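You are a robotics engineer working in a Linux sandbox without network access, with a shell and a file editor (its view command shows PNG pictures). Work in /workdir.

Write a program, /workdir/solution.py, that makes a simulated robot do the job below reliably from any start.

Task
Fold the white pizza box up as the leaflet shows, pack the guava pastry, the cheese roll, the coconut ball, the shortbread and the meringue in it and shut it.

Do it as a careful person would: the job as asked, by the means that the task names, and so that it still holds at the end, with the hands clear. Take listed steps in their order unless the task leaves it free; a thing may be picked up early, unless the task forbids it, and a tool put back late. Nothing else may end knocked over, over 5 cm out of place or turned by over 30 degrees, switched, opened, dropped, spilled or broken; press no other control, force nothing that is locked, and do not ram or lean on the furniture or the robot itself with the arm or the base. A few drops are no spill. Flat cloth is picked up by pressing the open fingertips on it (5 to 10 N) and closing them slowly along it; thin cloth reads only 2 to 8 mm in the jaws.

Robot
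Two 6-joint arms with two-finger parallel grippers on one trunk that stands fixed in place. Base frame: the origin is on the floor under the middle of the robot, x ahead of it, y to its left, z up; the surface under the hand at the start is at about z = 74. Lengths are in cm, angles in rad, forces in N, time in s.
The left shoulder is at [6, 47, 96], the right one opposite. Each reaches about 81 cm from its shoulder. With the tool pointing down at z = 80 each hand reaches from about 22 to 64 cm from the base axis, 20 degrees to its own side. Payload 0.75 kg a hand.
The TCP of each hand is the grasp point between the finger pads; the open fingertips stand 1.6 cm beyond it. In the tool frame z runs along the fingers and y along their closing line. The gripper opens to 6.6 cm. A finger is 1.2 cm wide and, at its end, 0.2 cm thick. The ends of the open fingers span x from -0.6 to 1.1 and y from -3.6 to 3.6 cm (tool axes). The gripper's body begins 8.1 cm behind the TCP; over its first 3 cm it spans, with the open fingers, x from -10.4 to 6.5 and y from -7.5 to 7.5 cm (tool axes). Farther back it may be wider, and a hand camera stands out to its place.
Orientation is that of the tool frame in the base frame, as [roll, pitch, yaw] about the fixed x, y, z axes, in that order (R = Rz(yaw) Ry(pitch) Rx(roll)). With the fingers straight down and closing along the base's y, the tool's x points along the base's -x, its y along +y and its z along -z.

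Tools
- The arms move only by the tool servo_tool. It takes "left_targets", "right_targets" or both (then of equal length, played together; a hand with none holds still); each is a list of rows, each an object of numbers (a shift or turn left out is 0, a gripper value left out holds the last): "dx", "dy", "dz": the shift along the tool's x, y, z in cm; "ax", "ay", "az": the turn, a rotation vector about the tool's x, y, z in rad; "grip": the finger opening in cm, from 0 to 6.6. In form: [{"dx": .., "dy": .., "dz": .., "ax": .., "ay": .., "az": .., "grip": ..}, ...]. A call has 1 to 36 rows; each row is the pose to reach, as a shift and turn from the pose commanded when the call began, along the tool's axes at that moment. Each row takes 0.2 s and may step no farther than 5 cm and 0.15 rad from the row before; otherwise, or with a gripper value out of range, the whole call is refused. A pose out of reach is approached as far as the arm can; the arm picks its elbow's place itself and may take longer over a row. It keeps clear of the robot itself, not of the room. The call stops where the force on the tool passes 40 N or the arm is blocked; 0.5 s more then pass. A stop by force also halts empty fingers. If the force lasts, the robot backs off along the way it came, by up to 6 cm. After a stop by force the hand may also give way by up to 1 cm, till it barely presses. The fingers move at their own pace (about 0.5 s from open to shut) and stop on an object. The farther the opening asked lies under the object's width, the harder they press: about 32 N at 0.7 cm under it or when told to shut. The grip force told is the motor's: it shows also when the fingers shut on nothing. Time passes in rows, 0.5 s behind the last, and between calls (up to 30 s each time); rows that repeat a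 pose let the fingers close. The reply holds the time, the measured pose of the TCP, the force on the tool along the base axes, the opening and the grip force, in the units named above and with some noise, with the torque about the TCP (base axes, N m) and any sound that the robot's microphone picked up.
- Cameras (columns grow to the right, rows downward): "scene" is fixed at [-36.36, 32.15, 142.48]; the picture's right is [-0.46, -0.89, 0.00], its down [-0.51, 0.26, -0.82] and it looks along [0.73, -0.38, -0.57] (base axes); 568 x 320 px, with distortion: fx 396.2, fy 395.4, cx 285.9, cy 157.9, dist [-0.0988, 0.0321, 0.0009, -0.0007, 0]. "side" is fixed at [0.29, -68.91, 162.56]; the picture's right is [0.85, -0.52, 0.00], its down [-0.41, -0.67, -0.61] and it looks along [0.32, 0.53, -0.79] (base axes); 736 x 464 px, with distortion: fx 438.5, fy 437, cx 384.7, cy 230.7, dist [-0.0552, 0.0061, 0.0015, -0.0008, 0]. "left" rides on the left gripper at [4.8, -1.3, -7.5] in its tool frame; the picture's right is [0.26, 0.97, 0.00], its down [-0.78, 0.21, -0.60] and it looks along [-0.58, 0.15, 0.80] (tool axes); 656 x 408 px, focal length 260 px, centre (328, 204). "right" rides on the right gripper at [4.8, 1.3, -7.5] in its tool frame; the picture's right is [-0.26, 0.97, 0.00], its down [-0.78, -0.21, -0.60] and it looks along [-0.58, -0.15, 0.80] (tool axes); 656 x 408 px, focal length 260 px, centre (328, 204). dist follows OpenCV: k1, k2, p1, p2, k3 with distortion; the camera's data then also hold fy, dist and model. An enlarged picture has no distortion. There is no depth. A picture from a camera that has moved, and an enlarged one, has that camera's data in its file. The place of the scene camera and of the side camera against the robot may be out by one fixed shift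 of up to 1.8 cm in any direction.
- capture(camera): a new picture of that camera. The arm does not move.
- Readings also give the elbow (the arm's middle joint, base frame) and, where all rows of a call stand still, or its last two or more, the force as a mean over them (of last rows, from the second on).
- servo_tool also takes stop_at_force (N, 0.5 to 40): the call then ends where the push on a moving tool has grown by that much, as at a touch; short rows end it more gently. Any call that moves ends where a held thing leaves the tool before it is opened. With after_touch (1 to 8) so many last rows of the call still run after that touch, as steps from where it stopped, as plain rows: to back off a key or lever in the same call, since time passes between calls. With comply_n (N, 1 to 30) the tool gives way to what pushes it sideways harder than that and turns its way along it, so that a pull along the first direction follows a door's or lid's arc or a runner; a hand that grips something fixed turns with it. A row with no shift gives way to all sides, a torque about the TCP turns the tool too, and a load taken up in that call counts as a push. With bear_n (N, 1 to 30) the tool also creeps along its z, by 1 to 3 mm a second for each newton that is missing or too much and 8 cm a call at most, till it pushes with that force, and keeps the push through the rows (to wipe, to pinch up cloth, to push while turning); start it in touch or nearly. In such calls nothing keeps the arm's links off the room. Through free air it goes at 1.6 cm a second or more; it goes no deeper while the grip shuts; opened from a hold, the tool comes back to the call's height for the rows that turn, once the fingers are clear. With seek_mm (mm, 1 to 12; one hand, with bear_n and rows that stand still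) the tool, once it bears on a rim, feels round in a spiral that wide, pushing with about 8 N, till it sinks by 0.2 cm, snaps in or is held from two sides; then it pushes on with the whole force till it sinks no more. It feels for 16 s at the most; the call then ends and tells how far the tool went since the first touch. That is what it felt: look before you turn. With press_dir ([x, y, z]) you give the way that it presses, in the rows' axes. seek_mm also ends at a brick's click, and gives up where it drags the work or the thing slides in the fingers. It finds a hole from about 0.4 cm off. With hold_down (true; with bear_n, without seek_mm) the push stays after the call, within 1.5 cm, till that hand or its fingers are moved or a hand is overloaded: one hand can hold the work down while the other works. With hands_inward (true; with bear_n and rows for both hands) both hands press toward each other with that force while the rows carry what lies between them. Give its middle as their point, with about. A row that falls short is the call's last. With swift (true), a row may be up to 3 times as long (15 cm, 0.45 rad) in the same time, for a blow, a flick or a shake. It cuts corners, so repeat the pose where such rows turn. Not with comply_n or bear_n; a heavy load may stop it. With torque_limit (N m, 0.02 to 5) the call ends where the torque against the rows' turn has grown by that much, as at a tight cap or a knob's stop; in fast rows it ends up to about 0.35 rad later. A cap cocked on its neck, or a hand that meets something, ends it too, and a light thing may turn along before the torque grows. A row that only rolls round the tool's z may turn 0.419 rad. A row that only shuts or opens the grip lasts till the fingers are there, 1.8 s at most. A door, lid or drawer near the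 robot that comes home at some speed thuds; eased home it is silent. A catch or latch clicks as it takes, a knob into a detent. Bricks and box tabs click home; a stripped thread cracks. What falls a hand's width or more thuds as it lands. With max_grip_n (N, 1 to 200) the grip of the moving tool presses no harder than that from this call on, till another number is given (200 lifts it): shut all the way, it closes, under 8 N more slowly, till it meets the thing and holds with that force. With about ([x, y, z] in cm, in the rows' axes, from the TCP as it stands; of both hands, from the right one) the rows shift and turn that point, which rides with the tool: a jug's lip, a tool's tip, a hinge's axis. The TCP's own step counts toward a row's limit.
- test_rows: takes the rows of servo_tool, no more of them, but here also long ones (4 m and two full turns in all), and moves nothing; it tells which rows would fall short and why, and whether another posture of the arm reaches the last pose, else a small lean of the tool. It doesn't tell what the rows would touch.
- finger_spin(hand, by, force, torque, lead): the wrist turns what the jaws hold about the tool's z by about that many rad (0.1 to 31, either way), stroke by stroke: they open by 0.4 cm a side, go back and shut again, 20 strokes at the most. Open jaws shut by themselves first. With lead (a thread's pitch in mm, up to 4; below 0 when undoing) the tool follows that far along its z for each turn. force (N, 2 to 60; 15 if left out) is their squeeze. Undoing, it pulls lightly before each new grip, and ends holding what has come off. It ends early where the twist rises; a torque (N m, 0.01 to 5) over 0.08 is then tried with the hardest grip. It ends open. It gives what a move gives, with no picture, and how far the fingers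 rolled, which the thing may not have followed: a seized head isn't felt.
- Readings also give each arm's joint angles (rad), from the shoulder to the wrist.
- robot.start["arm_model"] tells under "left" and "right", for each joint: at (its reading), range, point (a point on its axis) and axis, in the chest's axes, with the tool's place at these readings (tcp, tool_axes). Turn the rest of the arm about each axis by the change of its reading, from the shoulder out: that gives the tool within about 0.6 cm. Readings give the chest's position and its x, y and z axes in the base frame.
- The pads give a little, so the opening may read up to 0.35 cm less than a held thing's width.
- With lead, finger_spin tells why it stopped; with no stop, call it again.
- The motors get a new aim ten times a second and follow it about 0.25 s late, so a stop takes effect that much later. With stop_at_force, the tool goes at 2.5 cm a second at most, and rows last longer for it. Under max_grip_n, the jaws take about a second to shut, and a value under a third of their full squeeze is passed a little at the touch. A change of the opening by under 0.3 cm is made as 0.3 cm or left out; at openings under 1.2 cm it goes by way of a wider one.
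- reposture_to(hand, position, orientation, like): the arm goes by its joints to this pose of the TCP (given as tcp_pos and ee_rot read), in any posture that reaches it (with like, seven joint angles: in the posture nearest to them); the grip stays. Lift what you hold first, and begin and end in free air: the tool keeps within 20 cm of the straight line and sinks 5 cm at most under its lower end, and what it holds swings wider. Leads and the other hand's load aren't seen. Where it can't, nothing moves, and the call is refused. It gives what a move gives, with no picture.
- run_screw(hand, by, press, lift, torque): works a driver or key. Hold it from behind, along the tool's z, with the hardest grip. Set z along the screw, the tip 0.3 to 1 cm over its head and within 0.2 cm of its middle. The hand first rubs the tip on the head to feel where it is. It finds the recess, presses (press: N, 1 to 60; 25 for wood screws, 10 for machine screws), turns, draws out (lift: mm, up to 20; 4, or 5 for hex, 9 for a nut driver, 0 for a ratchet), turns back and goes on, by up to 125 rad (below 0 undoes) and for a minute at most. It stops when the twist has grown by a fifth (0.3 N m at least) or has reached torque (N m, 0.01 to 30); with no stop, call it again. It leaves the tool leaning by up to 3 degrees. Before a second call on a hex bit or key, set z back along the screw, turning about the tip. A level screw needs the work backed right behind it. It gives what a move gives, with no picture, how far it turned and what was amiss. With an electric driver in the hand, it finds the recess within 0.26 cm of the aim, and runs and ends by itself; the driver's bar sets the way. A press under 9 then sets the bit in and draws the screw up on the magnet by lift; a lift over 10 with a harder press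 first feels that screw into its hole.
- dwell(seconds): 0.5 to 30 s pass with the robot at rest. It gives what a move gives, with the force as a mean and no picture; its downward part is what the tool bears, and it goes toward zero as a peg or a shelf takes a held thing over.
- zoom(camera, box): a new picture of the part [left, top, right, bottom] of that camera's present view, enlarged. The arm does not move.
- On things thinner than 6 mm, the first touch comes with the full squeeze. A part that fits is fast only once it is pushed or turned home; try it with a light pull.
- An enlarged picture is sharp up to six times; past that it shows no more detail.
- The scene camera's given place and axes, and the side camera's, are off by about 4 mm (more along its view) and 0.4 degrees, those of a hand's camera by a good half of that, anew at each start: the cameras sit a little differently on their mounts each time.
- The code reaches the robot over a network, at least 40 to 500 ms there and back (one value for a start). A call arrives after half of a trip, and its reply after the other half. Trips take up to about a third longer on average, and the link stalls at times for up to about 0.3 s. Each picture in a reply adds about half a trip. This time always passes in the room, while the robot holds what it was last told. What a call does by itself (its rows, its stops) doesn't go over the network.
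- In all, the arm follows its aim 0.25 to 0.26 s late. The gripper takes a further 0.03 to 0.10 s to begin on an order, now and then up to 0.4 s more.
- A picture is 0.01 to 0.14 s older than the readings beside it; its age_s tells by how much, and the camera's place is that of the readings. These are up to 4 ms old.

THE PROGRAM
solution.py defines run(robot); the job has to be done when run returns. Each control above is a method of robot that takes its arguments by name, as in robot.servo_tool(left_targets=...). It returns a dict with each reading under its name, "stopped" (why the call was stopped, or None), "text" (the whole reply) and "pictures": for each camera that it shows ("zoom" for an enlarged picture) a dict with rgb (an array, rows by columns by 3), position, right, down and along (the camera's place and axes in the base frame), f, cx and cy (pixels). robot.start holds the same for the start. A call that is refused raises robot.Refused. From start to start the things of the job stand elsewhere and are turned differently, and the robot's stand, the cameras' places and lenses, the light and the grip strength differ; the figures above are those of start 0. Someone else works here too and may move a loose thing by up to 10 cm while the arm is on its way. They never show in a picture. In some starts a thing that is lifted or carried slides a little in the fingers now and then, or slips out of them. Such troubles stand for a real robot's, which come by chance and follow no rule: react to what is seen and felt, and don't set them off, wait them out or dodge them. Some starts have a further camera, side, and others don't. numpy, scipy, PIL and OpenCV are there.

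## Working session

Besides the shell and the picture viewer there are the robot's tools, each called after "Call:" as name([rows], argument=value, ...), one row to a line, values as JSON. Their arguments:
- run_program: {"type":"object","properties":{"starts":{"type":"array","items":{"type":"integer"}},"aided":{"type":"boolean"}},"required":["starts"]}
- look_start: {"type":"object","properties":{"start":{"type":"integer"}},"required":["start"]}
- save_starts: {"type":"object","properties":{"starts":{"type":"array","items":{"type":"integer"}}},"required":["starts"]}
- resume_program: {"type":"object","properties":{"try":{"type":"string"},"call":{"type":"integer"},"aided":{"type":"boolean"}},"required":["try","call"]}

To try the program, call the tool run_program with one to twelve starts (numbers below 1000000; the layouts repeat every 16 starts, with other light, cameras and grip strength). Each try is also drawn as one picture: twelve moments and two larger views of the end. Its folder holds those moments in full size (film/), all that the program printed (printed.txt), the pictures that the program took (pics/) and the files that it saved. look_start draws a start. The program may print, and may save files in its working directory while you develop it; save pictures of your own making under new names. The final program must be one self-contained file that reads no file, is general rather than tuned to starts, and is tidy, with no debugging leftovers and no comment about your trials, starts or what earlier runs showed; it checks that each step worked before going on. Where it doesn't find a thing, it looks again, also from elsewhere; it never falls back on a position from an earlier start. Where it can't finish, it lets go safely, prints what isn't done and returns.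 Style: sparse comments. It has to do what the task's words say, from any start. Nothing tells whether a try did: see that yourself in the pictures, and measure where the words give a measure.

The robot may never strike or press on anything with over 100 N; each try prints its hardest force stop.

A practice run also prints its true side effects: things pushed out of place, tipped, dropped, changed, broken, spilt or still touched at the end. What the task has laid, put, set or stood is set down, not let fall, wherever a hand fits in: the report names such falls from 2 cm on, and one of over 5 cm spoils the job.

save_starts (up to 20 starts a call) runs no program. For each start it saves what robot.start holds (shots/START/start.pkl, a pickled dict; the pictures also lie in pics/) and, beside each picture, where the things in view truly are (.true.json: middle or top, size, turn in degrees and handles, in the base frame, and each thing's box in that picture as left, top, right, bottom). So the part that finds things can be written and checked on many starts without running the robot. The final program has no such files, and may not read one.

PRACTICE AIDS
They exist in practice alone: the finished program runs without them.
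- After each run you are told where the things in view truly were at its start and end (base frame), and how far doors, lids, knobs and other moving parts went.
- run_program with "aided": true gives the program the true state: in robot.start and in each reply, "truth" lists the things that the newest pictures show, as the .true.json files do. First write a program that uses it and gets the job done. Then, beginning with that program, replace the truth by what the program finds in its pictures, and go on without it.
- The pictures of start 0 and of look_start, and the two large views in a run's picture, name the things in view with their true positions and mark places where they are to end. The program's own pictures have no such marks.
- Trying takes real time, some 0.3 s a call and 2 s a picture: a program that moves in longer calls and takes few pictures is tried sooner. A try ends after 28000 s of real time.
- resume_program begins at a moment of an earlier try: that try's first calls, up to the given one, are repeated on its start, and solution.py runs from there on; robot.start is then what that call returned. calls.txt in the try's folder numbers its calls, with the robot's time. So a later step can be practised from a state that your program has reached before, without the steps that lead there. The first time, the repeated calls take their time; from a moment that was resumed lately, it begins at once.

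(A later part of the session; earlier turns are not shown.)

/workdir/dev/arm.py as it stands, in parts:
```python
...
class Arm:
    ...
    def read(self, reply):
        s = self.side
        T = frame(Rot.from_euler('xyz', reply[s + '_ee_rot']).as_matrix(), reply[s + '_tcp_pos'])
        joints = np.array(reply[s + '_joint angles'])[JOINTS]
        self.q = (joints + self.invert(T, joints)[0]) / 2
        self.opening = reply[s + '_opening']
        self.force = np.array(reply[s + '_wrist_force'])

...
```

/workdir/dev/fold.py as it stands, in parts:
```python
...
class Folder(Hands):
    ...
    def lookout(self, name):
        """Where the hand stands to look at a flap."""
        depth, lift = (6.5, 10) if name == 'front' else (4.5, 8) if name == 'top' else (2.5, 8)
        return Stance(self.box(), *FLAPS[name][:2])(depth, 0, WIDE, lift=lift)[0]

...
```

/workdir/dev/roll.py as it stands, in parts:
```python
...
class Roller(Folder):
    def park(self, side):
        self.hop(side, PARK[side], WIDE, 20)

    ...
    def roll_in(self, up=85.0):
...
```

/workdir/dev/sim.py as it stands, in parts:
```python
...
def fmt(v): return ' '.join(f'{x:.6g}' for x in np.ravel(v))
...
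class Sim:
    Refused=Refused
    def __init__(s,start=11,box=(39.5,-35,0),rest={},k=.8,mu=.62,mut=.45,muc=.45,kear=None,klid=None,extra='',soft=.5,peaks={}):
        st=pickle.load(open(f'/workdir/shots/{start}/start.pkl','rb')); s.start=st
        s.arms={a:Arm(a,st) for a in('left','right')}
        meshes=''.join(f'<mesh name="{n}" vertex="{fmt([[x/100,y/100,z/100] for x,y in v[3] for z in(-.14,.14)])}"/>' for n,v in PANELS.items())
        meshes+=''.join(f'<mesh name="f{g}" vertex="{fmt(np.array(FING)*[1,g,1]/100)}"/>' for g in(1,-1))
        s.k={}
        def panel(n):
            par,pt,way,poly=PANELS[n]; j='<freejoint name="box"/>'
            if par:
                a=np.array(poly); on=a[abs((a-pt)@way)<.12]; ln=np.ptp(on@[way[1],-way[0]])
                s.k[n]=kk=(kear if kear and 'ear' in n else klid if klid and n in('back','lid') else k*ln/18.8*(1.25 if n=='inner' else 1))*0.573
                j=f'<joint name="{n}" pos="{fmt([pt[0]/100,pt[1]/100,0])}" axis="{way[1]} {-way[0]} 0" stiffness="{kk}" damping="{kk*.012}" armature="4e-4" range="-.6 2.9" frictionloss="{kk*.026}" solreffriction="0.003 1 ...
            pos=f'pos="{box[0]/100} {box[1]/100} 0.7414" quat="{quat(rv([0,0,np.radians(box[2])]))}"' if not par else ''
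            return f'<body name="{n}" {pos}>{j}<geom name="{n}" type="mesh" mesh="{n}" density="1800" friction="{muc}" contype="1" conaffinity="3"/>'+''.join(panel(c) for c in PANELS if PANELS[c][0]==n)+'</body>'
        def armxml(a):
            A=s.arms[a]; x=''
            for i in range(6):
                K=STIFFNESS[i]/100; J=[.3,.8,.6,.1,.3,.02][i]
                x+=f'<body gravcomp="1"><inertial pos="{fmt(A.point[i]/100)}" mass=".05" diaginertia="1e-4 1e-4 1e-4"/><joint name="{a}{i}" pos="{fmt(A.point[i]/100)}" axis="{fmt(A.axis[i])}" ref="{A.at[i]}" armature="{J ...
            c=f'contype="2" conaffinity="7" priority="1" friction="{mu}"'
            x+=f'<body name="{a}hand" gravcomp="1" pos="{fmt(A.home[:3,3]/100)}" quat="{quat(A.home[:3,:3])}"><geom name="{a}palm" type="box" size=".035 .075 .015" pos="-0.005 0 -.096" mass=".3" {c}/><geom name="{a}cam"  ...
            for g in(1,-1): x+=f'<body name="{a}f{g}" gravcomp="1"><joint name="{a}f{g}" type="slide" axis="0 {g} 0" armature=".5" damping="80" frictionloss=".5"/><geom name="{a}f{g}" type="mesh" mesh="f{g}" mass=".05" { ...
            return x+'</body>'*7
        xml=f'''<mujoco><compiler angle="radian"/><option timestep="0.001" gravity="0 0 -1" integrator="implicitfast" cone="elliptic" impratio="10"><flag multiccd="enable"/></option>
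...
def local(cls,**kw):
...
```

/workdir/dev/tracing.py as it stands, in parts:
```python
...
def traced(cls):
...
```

```bash
cd /workdir; cat exp/pry3.py; for s in 11 8 5; do echo == $s; grep -E "^(close|tilt|up|sweep|flatten)" runs/037_start$s/log.txt | sed -E 's/ box\([^)]*\)//; s/(fear|bear)[+-]=-?[0-9]+ ?//g; s/ t[0-9]+ r//' | cut -c1-130 | head -$([ $s = 11 ] && echo 10 || echo 42); done
```

```text
from roll import *
from dbg import log,tfolds
class Test(Roller):
    def trial(self,name,kind,G=11,t0=-2.6,share=1.0,down=20,gap=0.5,more=0.5):
        S,arm=self.stance(name),self.arms['right']
        self.hop('right',self.lookout(name),WIDE,7); self.see(drift=1)
        S=self.stance(name)
        reach=span(self.chain(name)); out=[]
        def rec():
            T=inv(self.box())@arm.pose(); tips=apply(T,[[0,s*arm.opening/2,0] for s in(1,-1)]); u=(tips-S.point)@S.way; o=u.argmax()
            out.append(f'[{u[1-o]:.2f},{tips[1-o,2]:.2f} {u[o]:.2f},{tips[o,2]:.2f} w{arm.opening:.2f}/{self.reply["right_grip_force"]:.0f} f{tfolds(self.reply["truth"]).get(name,99):.1f}]')
        if kind=='drag':
            d,tilt=WIDE-reach+0.5,-2.6
            self.move('right',[S(d-1.5,-5,WIDE,lift=1.2),S(d-1.5,-5,WIDE,lift=0.35),S(d-1.5,-5,WIDE,lift=0.3,down=2,share=2),S(d-0.1,-5,WIDE,lift=0.3,down=2,inward=2,share=2),S(d,tilt,WIDE,down=20,inward=3,share=1)],1.5)
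            w=WIDE; rec()
            self.move('right',[S(d-0.3,tilt,w,down=22,inward=4,grip=w-1.5)],max_grip_n=G); rec()
        else:
            d,tilt=WIDE-reach-gap,t0
            self.move('right',[S(d,tilt,WIDE,lift=1.2),S(d,tilt,WIDE,lift=0.2),S(d,tilt,WIDE,down=down,share=share)],1.5); rec()
            w=WIDE-gap-more
            self.move('right',[S(d,tilt,w,down=down,share=share,inward=3)]*3,max_grip_n=200); rec()
            self.move('right',[S(S.depth(arm),tilt,arm.opening,down=22,share=share,inward=4,grip=arm.opening-1.5)]*2,max_grip_n=G); rec()
        self.robot.capture(camera='right')
        w,d=arm.opening,S.depth(arm)
        for ts in((0,2),(4,7)):
            self.move('right',[S(d,t,w-(t-tilt)*(t+tilt)/3000,down=22,inward=4,grip=max(0,w-2.6)) for t in ts],1.0,0.09,max_grip_n=G); rec()
        self.step_off(S,[S(d,2,min(WIDE,arm.opening+1),down=14),S(d,0,WIDE,down=14)],d)
        log(name,kind,G,t0,share,*out)
== 11
close     #17 (9.6 0.2 0.2) (15.9 0.2 -0.0) e(-0.0 0.2 -0.1) F(2 -3 23) w6.26/13 
tilt      #18 (9.6 0.2 0.3) (15.6 0.2 1.7) e(-0.0 0.2 -0.1) F(11 4 19) w6.12/10 side+=22
tilt      #19 (9.7 0.1 0.3) (12.6 0.1 1.9) e(-1.0 0.1 -0.8) F(2 1 17) w3.35/0 side+=14
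up        #20 (9.4 0.1 6.7) (16.0 0.1 6.6) e(-0.2 0.1 -0.6) F(-1 0 -4) w6.59/0 side+=14
close     #24 (9.4 -0.0 0.2) (15.7 -0.0 0.1) e(-0.1 -0.0 -0.1) F(10 3 24) w6.34/7 side+=14
tilt      #25 (9.2 -0.0 0.3) (14.6 -0.1 2.6) e(-0.1 -0.0 -0.1) F(10 3 13) w5.83/6 side+=49
tilt      #26 (9.0 -0.0 0.4) (12.3 -0.1 4.0) e(-0.2 -0.0 -0.1) F(6 -0 19) w4.90/6 side+=82
up        #27 (9.2 0.1 7.2) (15.8 0.1 7.2) e(-0.0 0.1 -0.0) F(0 1 -4) w6.59/0 side+=40
sweep 2.7 133 #31 (8.2 0.0 0.3) (9.5 0.0 1.7) e(-0.2 0.0 -0.1) F(5 0 19) w1.87/0 side+=136 
up        #32 (8.4 0.0 7.2) (15.0 0.1 7.2) e(-0.0 0.1 -0.1) F(-1 -1 -5) w6.59/0 side+=73
== 8
close     #22 (9.7 0.1 0.3) (15.8 0.0 0.1) e(0.0 0.0 0.0) F(1 -2 27) w6.13/11 
tilt      #23 (9.6 0.0 0.3) (15.4 -0.1 1.8) e(-0.1 -0.0 -0.1) F(9 2 21) w6.00/12 side+=21
tilt      #24 (9.6 -0.0 0.5) (12.6 -0.1 2.1) e(-1.0 -0.1 -0.7) F(-1 -0 20) w3.42/0 side+=6
up        #25 (9.6 -0.1 6.7) (16.2 -0.1 6.7) e(-0.0 -0.1 -0.6) F(2 -0 -4) w6.60/0 side+=6
close     #30 (9.3 0.0 0.3) (15.2 0.0 0.0) e(-0.2 0.0 -0.0) F(8 0 20) w5.96/10 side+=6
tilt      #31 (9.3 -0.1 0.4) (14.2 -0.2 1.6) e(-0.3 -0.1 -0.1) F(7 1 13) w5.12/8 side+=26
tilt      #32 (9.1 -0.1 0.5) (13.1 -0.3 2.8) e(-0.2 -0.2 -0.1) F(10 2 14) w4.65/5 side+=40
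tilt      #33 (8.8 -0.2 0.4) (11.9 -0.3 3.8) e(-0.1 -0.2 0.0) F(6 0 21) w4.56/4 side+=56
up        #34 (9.0 0.1 7.4) (15.6 0.1 7.4) e(-0.1 0.1 0.1) F(1 1 -4) w6.60/0 side+=24
close     #38 (9.1 -0.1 0.2) (15.3 -0.1 0.1) e(-0.1 -0.1 -0.1) F(9 1 24) w6.20/6 side+=24
tilt      #39 (9.0 -0.1 0.4) (13.6 -0.3 2.5) e(-0.4 -0.2 -0.1) F(5 -1 15) w5.11/5 side+=67
tilt      #40 (8.8 -0.2 0.4) (10.4 -0.2 2.1) e(-0.7 -0.2 -0.8) F(4 0 15) w2.42/0 side+=121
up        #41 (9.0 0.2 7.5) (15.5 0.2 7.5) e(-0.1 0.2 0.2) F(2 0 -4) w6.56/0 side+=63
sweep 4.1 147 #45 (6.7 -0.1 0.3) (8.3 -0.1 2.1) e(-0.2 -0.1 -0.2) F(4 -1 22) w2.37/4 side+=146 
up        #46 (7.2 -0.1 7.3) (13.8 -0.1 7.3) e(0.2 -0.1 -0.0) F(1 1 -4) w6.59/0 side+=83 
close     #59 (-16.0 0.0 -0.0) (-10.4 -0.0 0.2) e(-0.0 -0.0 -0.1) F(2 1 12) w5.63/11 side+=83
tilt      #60 (-15.7 0.1 1.6) (-10.5 0.1 0.2) e(-0.0 0.1 -0.1) F(-8 -2 22) w5.45/12 side-=19 side+=83
tilt      #61 (-13.7 -0.1 1.8) (-11.2 -0.1 0.4) e(0.2 -0.1 -0.6) F(-3 -0 8) w2.83/0 side-=4 side+=83
up        #62 (-17.0 0.2 7.6) (-10.4 0.3 7.6) e(0.1 0.2 0.3) F(-1 0 -4) w6.60/0 side-=4 side+=82
close     #67 (-15.9 0.1 0.0) (-10.1 0.1 0.2) e(-0.0 0.1 -0.0) F(0 2 17) w5.81/12 side-=4 side+=82
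tilt      #68 (-15.7 0.2 1.7) (-10.2 0.2 0.2) e(-0.0 0.2 -0.1) F(-6 -2 24) w5.69/10 side-=24 side+=82
tilt      #69 (-14.9 0.2 3.1) (-10.1 0.2 0.3) e(-0.0 0.2 -0.0) F(-6 0 23) w5.47/7 side-=44 side+=82
tilt      #70 (-13.5 0.2 4.2) (-10.1 0.2 0.4) e(-0.1 0.2 0.0) F(-5 -0 25) w5.10/4 side-=65 side+=82
up        #71 (-16.8 0.1 7.5) (-10.2 0.1 7.5) e(-0.1 0.1 0.2) F(1 -1 -5) w6.60/0 side-=31 side+=82
sweep 2.1 133 #74 (-10.1 -0.0 1.4) (-9.1 -0.0 0.3) e(-0.1 -0.0 -0.1) F(-6 -1 23) w1.44/0 side-=133 side+=82 
up        #75 (-15.5 0.1 7.1) (-8.9 0.1 7.1) e(0.1 0.1 -0.2) F(0 -0 -3) w6.58/0 side-=71 side+=82
sweep 4.2 147 #78 (-9.0 0.1 2.3) (-7.4 0.1 0.4) e(0.0 0.0 0.0) F(2 -0 4) w2.48/5 side-=137 side+=82 stopped in row 30 (right hand)
up        #79 (-13.6 -0.4 7.0) (-7.0 -0.4 7.0) e(-0.1 -0.4 -0.2) F(-0 -1 -4) w6.60/0 side-=77 side+=82
close     #110 (-0.2 19.7 -0.1) (-0.2 13.6 0.1) e(-0.2 -0.0 -0.1) F(-4 1 24) w6.09/12 side+=66 side-=70 
tilt      #111 (-0.1 19.4 1.6) (-0.1 13.6 0.2) e(-0.1 -0.0 -0.1) F(2 7 21) w5.98/12 inner=10 top=11 side+=66 side-=70 
tilt      #112 (-0.1 18.7 3.1) (-0.1 13.6 0.3) e(-0.1 0.1 -0.1) F(3 7 18) w5.81/6 inner=14 top=25 side+=66 side-=70 
tilt      #113 (-0.1 16.0 2.7) (-0.0 13.7 0.4) e(0.0 0.0 0.0) F(-0 -1 -1) w3.22/0 top=10 side+=66 side-=70 stopped in row 6 (right
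up        #114 (-0.2 20.5 7.3) (-0.2 13.9 7.3) e(-0.2 0.3 0.0) F(0 0 -4) w6.60/0 top=10 side-=70 side+=66 
close     #118 (-0.1 19.5 -0.0) (-0.2 13.2 0.1) e(-0.2 -0.2 -0.2) F(2 6 26) w6.28/6 top=10 side+=66 side-=70 
tilt      #119 (-0.2 18.5 2.7) (-0.2 13.0 0.3) e(-0.2 -0.1 -0.1) F(5 8 15) w5.99/7 inner=11 top=30 side+=66 side-=70 
tilt      #120 (-0.2 16.5 4.4) (-0.1 12.8 0.3) e(-0.1 -0.1 -0.0) F(3 5 21) w5.49/3 inner=13 top=57 side+=66 side-=70 
up        #121 (-0.0 19.6 7.1) (-0.0 13.1 7.1) e(-0.0 0.0 -0.1) F(0 -1 -4) w6.49/0 top=27 side+=66 side-=70 
close     #125 (-0.2 18.8 -0.0) (-0.3 12.7 0.1) e(-0.2 -0.2 -0.2) F(3 8 25) w6.10/7 top=27 side-=70 side+=66 
tilt      #126 (-0.2 17.5 2.3) (-0.2 12.7 0.3) e(-0.2 -0.1 -0.2) F(6 9 13) w5.19/4 inner=10 top=56 side-=70 side+=66 
tilt      #127 (-0.1 14.2 2.1) (-0.1 12.6 0.3) e(-0.1 -0.7 -0.8) F(6 5 14) w2.35/0 inner=11 top=110 side-=70 side+=66 
up        #128 (-0.2 19.4 7.1) (-0.2 12.8 7.1) e(-0.2 0.1 -0.2) F(1 0 -4) w6.60/0 top=55 side+=66 side-=70 
sweep 3.4 133 #131 (-0.2 12.4 2.0) (-0.2 10.8 0.3) e(-0.2 -0.1 -0.2) F(1 5 18) w2.38/0 inner=8 top=130 side-=70 side+=68 
== 5
close     #17 (9.8 0.0 0.2) (15.8 0.1 -0.1) e(0.0 0.0 -0.1) F(-1 -2 25) w6.06/12 
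tilt      #18 (9.9 0.1 0.3) (13.3 0.0 1.0) e(-1.1 0.0 -0.5) F(-0 -1 23) w3.48/0 
up        #19 (9.6 0.1 6.7) (16.2 0.1 6.7) e(-0.2 0.1 -0.6) F(0 0 -4) w6.57/0 
close     #24 (9.7 -0.1 0.2) (15.6 -0.0 -0.0) e(0.0 -0.1 -0.1) F(8 0 25) w5.91/10 
tilt      #25 (9.6 -0.1 0.3) (15.2 -0.1 1.6) e(-0.2 -0.1 -0.1) F(10 1 15) w5.78/9 side+=20
tilt      #26 (9.7 0.0 0.4) (12.6 -0.1 2.0) e(-0.8 -0.0 -0.7) F(6 2 14) w3.33/0 side+=4
up        #27 (9.7 -0.1 7.2) (16.3 -0.1 7.1) e(0.1 -0.1 -0.1) F(-1 0 -4) w6.57/0 side+=4
close     #32 (9.7 -0.1 0.2) (15.6 -0.1 -0.0) e(0.0 -0.1 -0.1) F(11 -0 28) w5.93/10 side+=5
tilt      #33 (9.4 -0.1 0.3) (15.0 -0.1 1.6) e(-0.3 -0.1 -0.1) F(11 1 14) w5.78/10 side+=25
tilt      #34 (9.2 -0.0 0.4) (12.2 -0.1 2.0) e(-1.1 -0.1 -0.7) F(4 1 11) w3.36/0 side+=9
up        #35 (9.4 0.0 7.2) (16.0 0.0 7.2) e(-0.0 0.0 -0.1) F(-1 1 -4) w6.59/0 side+=9
close     #39 (9.3 -0.1 0.2) (15.8 -0.1 0.0) e(-0.2 -0.1 -0.1) F(10 2 24) w6.52/8 side+=9
tilt      #40 (9.0 -0.1 0.4) (14.1 -0.3 2.6) e(-0.5 -0.2 -0.2) F(9 0 12) w5.62/5 side+=41
tilt      #41 (8.9 -0.3 0.5) (11.9 -0.3 3.8) e(-0.2 -0.3 -0.2) F(8 2 18) w4.48/4 side+=54
up        #42 (9.0 0.0 7.3) (15.5 0.0 7.3) e(-0.1 0.0 0.0) F(-1 -0 -4) w6.46/0 side+=22
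close     #46 (9.0 0.1 0.2) (15.3 0.1 0.1) e(-0.2 0.1 -0.1) F(5 0 22) w6.35/7 side+=23
tilt      #47 (8.9 -0.0 0.4) (13.5 -0.1 2.5) e(-0.4 -0.1 -0.2) F(7 1 13) w5.09/5 side+=63
tilt      #48 (8.7 -0.1 0.5) (11.3 -0.2 3.4) e(-0.2 -0.1 -0.2) F(8 2 19) w3.93/3 side+=84
up        #49 (8.9 0.0 7.6) (15.5 0.0 7.6) e(0.0 0.0 0.3) F(-0 1 -4) w6.59/0 side+=39
sweep 2.7 133 #53 (8.0 0.2 0.3) (9.3 0.2 1.8) e(-0.4 0.2 -0.2) F(3 3 21) w1.99/0 side+=135
up        #54 (8.6 0.1 7.3) (15.2 0.1 7.4) e(0.2 0.1 0.1) F(-1 0 -5) w6.59/0 side+=70
sweep 4.2 147 #58 (6.5 -0.1 0.4) (8.2 -0.0 2.2) e(0.0 0.0 0.0) F(-1 2 4) w2.43/3 side+=147 stopped in row 8 (right hand): the held
up        #59 (6.6 -0.2 7.0) (13.2 -0.2 6.9) e(-0.3 -0.2 -0.3) F(-1 1 -4) w6.59/0 side+=84 
close     #72 (-16.2 -0.0 0.1) (-10.8 -0.0 0.3) e(-0.2 -0.0 -0.0) F(-2 1 9) w5.40/9 side+=84
tilt      #73 (-15.9 -0.1 1.5) (-10.9 -0.0 0.2) e(-0.0 -0.1 -0.1) F(-7 -3 22) w5.19/10 side-=19 side+=84
tilt      #74 (-13.9 -0.3 1.8) (-11.3 -0.2 0.3) e(0.4 -0.2 -0.6) F(-3 0 9) w2.94/0 side-=10 side+=84
tilt      #75 (-12.2 -0.6 0.6) (-12.0 -0.6 0.4) e(0.0 -0.6 -0.9) F(-6 0 8) w0.29/0 side-=10 side+=84
up        #76 (-17.9 0.1 7.4) (-11.4 0.1 7.4) e(0.0 0.1 0.1) F(-0 -1 -5) w6.55/0 side-=9 side+=84
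close     #80 (-15.8 -0.0 0.1) (-10.0 -0.0 0.2) e(-0.1 -0.0 -0.0) F(-10 -3 24) w5.85/8 side-=9 side+=84
tilt      #81 (-15.1 -0.1 2.6) (-10.0 -0.1 0.3) e(-0.1 -0.1 -0.1) F(-9 -2 24) w5.57/5 side-=41 side+=84
tilt      #82 (-13.5 -0.1 3.8) (-10.5 -0.1 0.3) e(-0.5 -0.1 -0.1) F(-11 -1 22) w4.60/4 side-=62 side+=84
up        #83 (-16.6 0.2 7.5) (-10.0 0.1 7.5) e(0.0 0.1 0.2) F(-1 -1 -4) w6.59/0 side-=31 side+=84
sweep 2.2 133 #86 (-9.9 -0.2 1.4) (-9.0 -0.2 0.3) e(-0.0 -0.2 -0.2) F(-9 -2 26) w1.44/0 side-=133 side+=84 
up        #87 (-15.5 0.1 7.3) (-9.0 0.1 7.4) e(0.0 0.1 0.1) F(-0 -1 -5) w6.55/0 side-=69 side+=84
sweep 4.2 147 #90 (-8.9 -0.2 2.1) (-7.4 -0.2 0.4) e(0.0 0.0 0.0) F(2 -0 4) w2.24/3 side-=141 side+=84 stopped in row 31 (right han
up        #91 (-13.3 -0.1 7.2) (-6.8 -0.1 7.3) e(0.2 -0.1 -0.1) F(-0 0 -4) w6.55/0 side-=77 side+=84
close     #118 (-0.0 19.6 -0.0) (-0.0 13.7 0.2) e(-0.0 0.0 -0.1) F(-7 -1 29) w5.95/11 side+=67 side-=72 
tilt      #119 (-0.1 19.4 1.6) (-0.1 13.7 0.2) e(-0.1 -0.0 -0.1) F(2 8 17) w5.83/12 inner=10 top=10 side+=67 side-=72 
tilt      #120 (-0.1 17.0 2.1) (-0.1 13.7 0.3) e(-0.1 -0.7 -0.6) F(2 4 16) w3.70/0 side+=67 side-=72 
tilt      #121 (-0.2 14.7 1.2) (-0.1 13.8 0.2) e(-0.2 -0.5 -0.9) F(4 5 19) w1.31/0 side+=67 side-=72 
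up        #122 (0.1 20.1 6.9) (0.1 13.6 6.9) e(0.1 -0.2 -0.4) F(0 0 -4) w6.57/0 side+=67 side-=72 
close     #127 (-0.0 19.8 -0.1) (0.0 13.9 0.2) e(0.0 0.1 -0.1) F(-5 1 29) w5.93/13 side+=67 side-=72 
```

View /workdir/v.png

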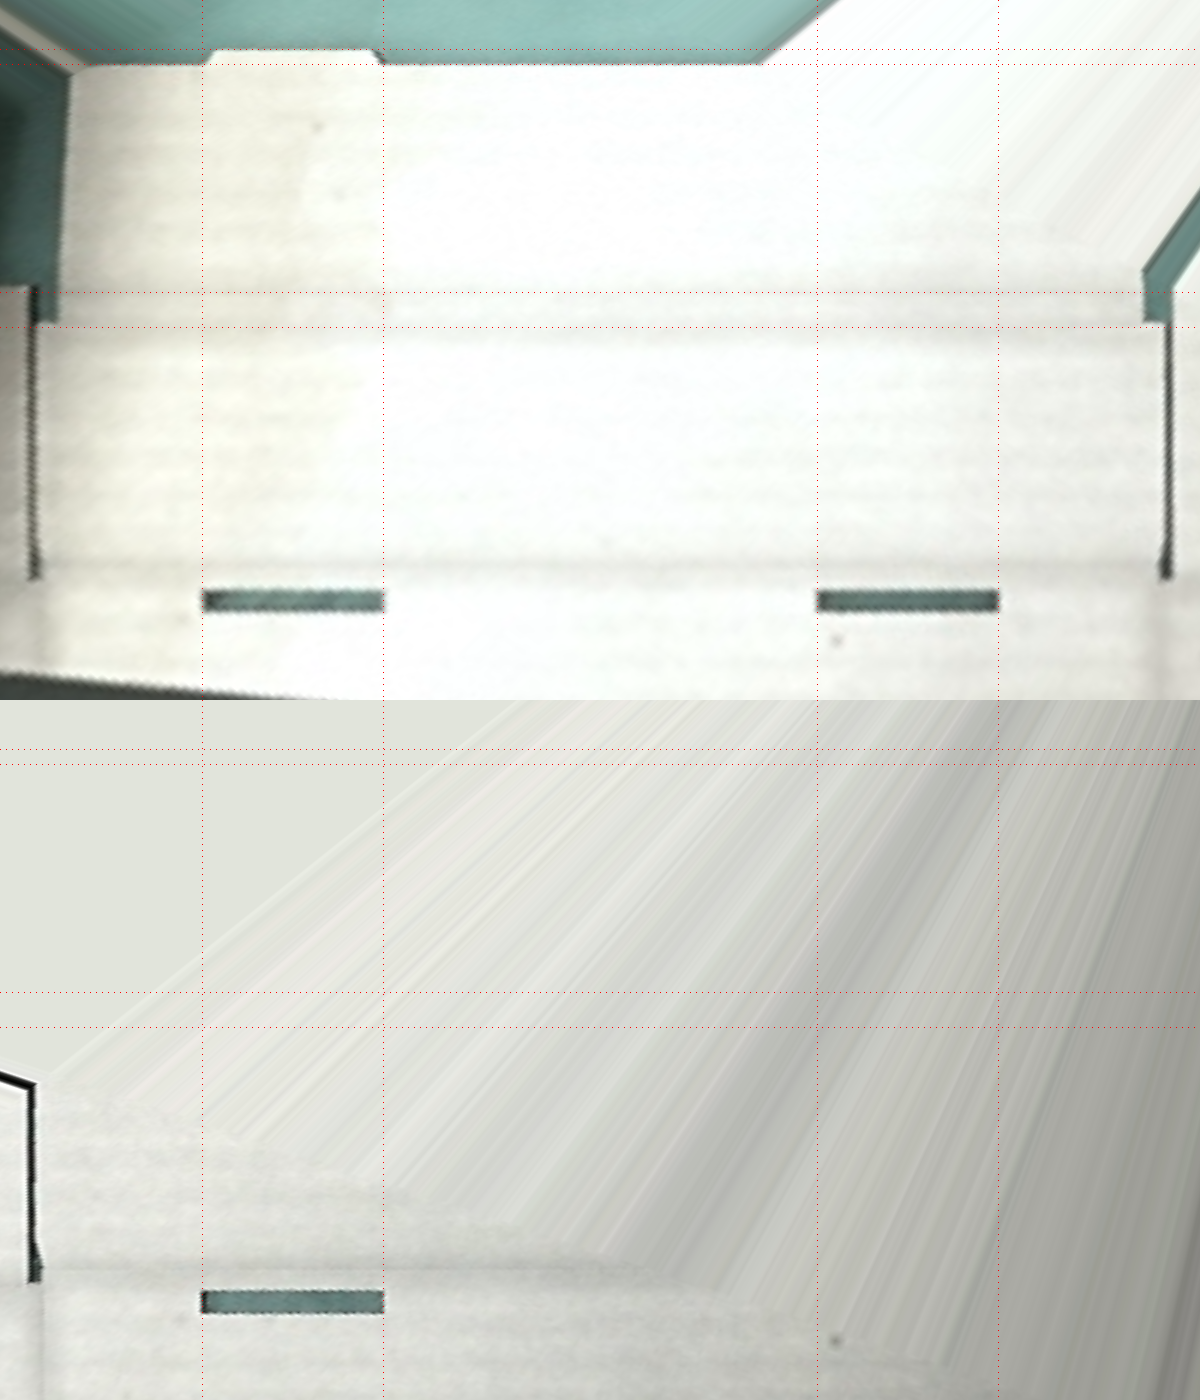

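```bash
cd /workdir; python - <<'EOF'
import re
s=open('dev/sim.py').read()
s=s.replace("""        s.k={}
""","""        s.k={}
        PARTS={'base':[[(-11.15,-9.65),(11.15,-9.65),(11.15,8.75),(-11.15,8.75)]]+[[(a,c),(b,c),(b,d),(a,d)] for a,b,c,d in((-11.15,11.15,9.2,9.65),(-4.34,4.34,8.75,9.2),(7.96,11.15,8.75,9.2),(-11.15,-7.96,8.75,9.2))],
               'inner':[PANELS['inner'][3]]+[[(g*4.4,19.6),(g*7.9,19.6),(g*7.75,20.02),(g*4.55,20.02)] for g in(1,-1)]}
        for n,ps in PARTS.items(): meshes+=''.join(f'<mesh name="{n}{i}" vertex="{fmt([[x/100,y/100,z/100] for x,y in p for z in(-.14,.14)])}"/>' for i,p in enumerate(ps))
        def geoms(n): return ''.join(f'<geom name="{m if i else n}" type="mesh" mesh="{m}" density="1800" friction="{muc}" contype="1" conaffinity="3"/>' for i,m in enumerate([f'{n}{i}' for i in range(len(PARTS[n]))] if n in PARTS else [n]))
""")
s=s.replace("""{j}<geom name="{n}" type="mesh" mesh="{n}" density="1800" friction="{muc}" contype="1" conaffinity="3"/>'""","""{j}{geoms(n)}'""")
s=s.replace("(1.25 if n=='inner' else 1))","strength.get(n,1))").replace("soft=.5,peaks={})","soft=.5,peaks={},strength={'inner':1.1})")
s=s.replace('range="-.6 2.9"','range="-.7 2.62"')
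open('dev/sim.py','w').write(s)
EOF
cat > exp/t11.py <<'EOF'
import sys; sys.path[:0]=['/workdir/dev']
import dbg,sim,time
from tracing import *
from roll import *
def make(muc=.45,top=59,inner=0,front=45,sides=(82,66),**kw):
    s,g=sim.local(traced(Roller),muc=muc,box=(35,-21,0),rest={'side+':sides[0],'side-':sides[1],'fear+':70,'fear-':70,'bear+':62,'bear-':62,'top':top,'inner':inner,'front':front},peaks={'side+':147,'side-':147,'top':147 if top>55 else 0,'inner':147 if inner>55 else 0},**kw)
    g.shot=lambda side:None; g.search=lambda *a:True; g.best_fit=lambda *a:True
    g.park('left'); g.hop('right',g.lookout('front'),WIDE,12); g.see()
    return s,g
if __name__=='__main__':
    s,g=make(**eval(f'dict({sys.argv[1]})'))
    g.roll_in(); print(s.touch,s.d.time)
EOF
python exp/t11.py "muc=.5" | sed -E 's/(bear.|back|lid)=-?[0-9]+ ?//g' | cut -c1-200 | tail -14
```

```text
dither 114 #17 t35 l (-5.6 5.2 5.3) (-5.6 5.2 5.3) e(-0.1 -0.2 0.3) F(7 -21 -1) w-0.00/0 box(34.9 -21.2 0.1 0.0 0.0) front=88 top=90 inner=4 side+=89 side-=89 fear+=92 fear-=89 
poke 120  #18 t37 l (-5.6 5.4 4.0) (-5.5 5.4 4.0) e(-0.1 -0.1 0.3) F(-8 23 8) w-0.01/0 box(34.9 -21.2 0.1 0.0 0.0) front=88 top=99 inner=15 side+=90 side-=90 fear+=89 fear-=89 
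regrasp   #19 t41 r (4.0 9.7 0.8) (4.0 4.4 0.8) e(-0.0 0.0 0.0) F(-10 -10 3) w5.35/0 box(34.9 -21.2 -0.1 0.0 0.0) front=88 top=99 inner=15 side+=90 side-=90 fear+=89 fear-=89 
poke 140  #20 t42 l (-5.5 6.0 2.8) (-5.5 6.0 2.8) e(-0.0 -0.0 0.2) F(-9 23 8) w-0.01/0 box(34.9 -21.1 -0.1 0.0 0.0) front=88 top=100 inner=37 side+=90 side-=90 fear+=89 fear-=89 
closing   #21 t43 r (4.1 9.6 0.7) (4.0 6.3 0.7) e(0.1 -0.2 -0.1) F(-9 -11 1) w3.28/6 box(34.9 -21.2 -0.8 0.7 4.0) front=88 top=99 inner=52 side+=90 side-=90 fear+=89 fear-=89 
left off  #22 t45 l (-8.1 9.4 10.6) (-8.1 9.4 10.6) e(-0.0 0.0 0.0) F(5 -15 -2) w0.00/0 box(34.9 -21.0 -0.5 0.6 3.0) front=88 top=99 inner=52 side+=90 side-=90 fear+=89 fear-=89 
close 2.4 #23 t46 r (4.0 9.8 0.8) (4.0 7.2 0.8) e(-0.0 -0.0 -0.1) F(-10 -11 2) w2.58/6 box(35.2 -21.2 1.5 0.4 0.0) front=89 top=99 inner=60 side+=90 side-=90 fear+=89 fear-=89 
close 1.8 #24 t47 r (4.1 9.9 1.1) (4.1 7.6 1.0) e(0.1 -0.0 0.1) F(10 10 -3) w2.37/24 box(35.3 -21.0 1.3 0.4 2.0) front=88 top=94 inner=68 side+=90 side-=90 fear+=89 fear-=89 
close 1.4 #25 t47 r (4.1 9.9 1.1) (4.1 8.0 1.0) e(0.1 -0.0 0.1) F(10 10 -3) w2.00/25 box(35.3 -20.9 1.2 0.4 2.0) front=88 top=85 inner=81 side+=90 side-=90 fear+=89 fear-=89 
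close 1.1 #26 t48 r (4.1 9.9 1.1) (4.1 8.3 1.0) e(0.1 -0.0 0.1) F(10 10 -3) w1.70/25 box(35.3 -20.9 1.0 0.4 2.0) front=88 top=79 inner=91 side+=90 side-=90 fear+=89 fear-=89 
close 0.9 #27 t49 r (4.0 9.9 1.1) (4.1 8.5 1.0) e(0.0 -0.0 0.1) F(10 10 -3) w1.46/24 box(35.2 -20.9 0.8 0.4 2.0) front=89 top=76 inner=97 side+=90 side-=90 fear+=89 fear-=89 
squeezed  #28 t50 r (4.0 9.6 1.1) (4.0 8.8 1.0) e(0.0 -0.0 0.1) F(8 9 -3) w0.84/32 box(35.2 -21.2 0.5 0.6 1.0) front=89 top=78 inner=103 side+=89 side-=89 fear+=89 fear-=89 
free      #29 t53 r (4.0 12.8 10.5) (4.0 6.2 10.5) e(0.0 0.1 0.2) F(-3 -3 -6) w6.60/0 box(35.1 -21.1 0.5 0.0 0.0) front=89 top=94 inner=85 side+=89 side-=89 fear+=89 fear-=89 
{('leftpalm', 'rightcam'): np.float64(2.8)} 55.69999999996089
```

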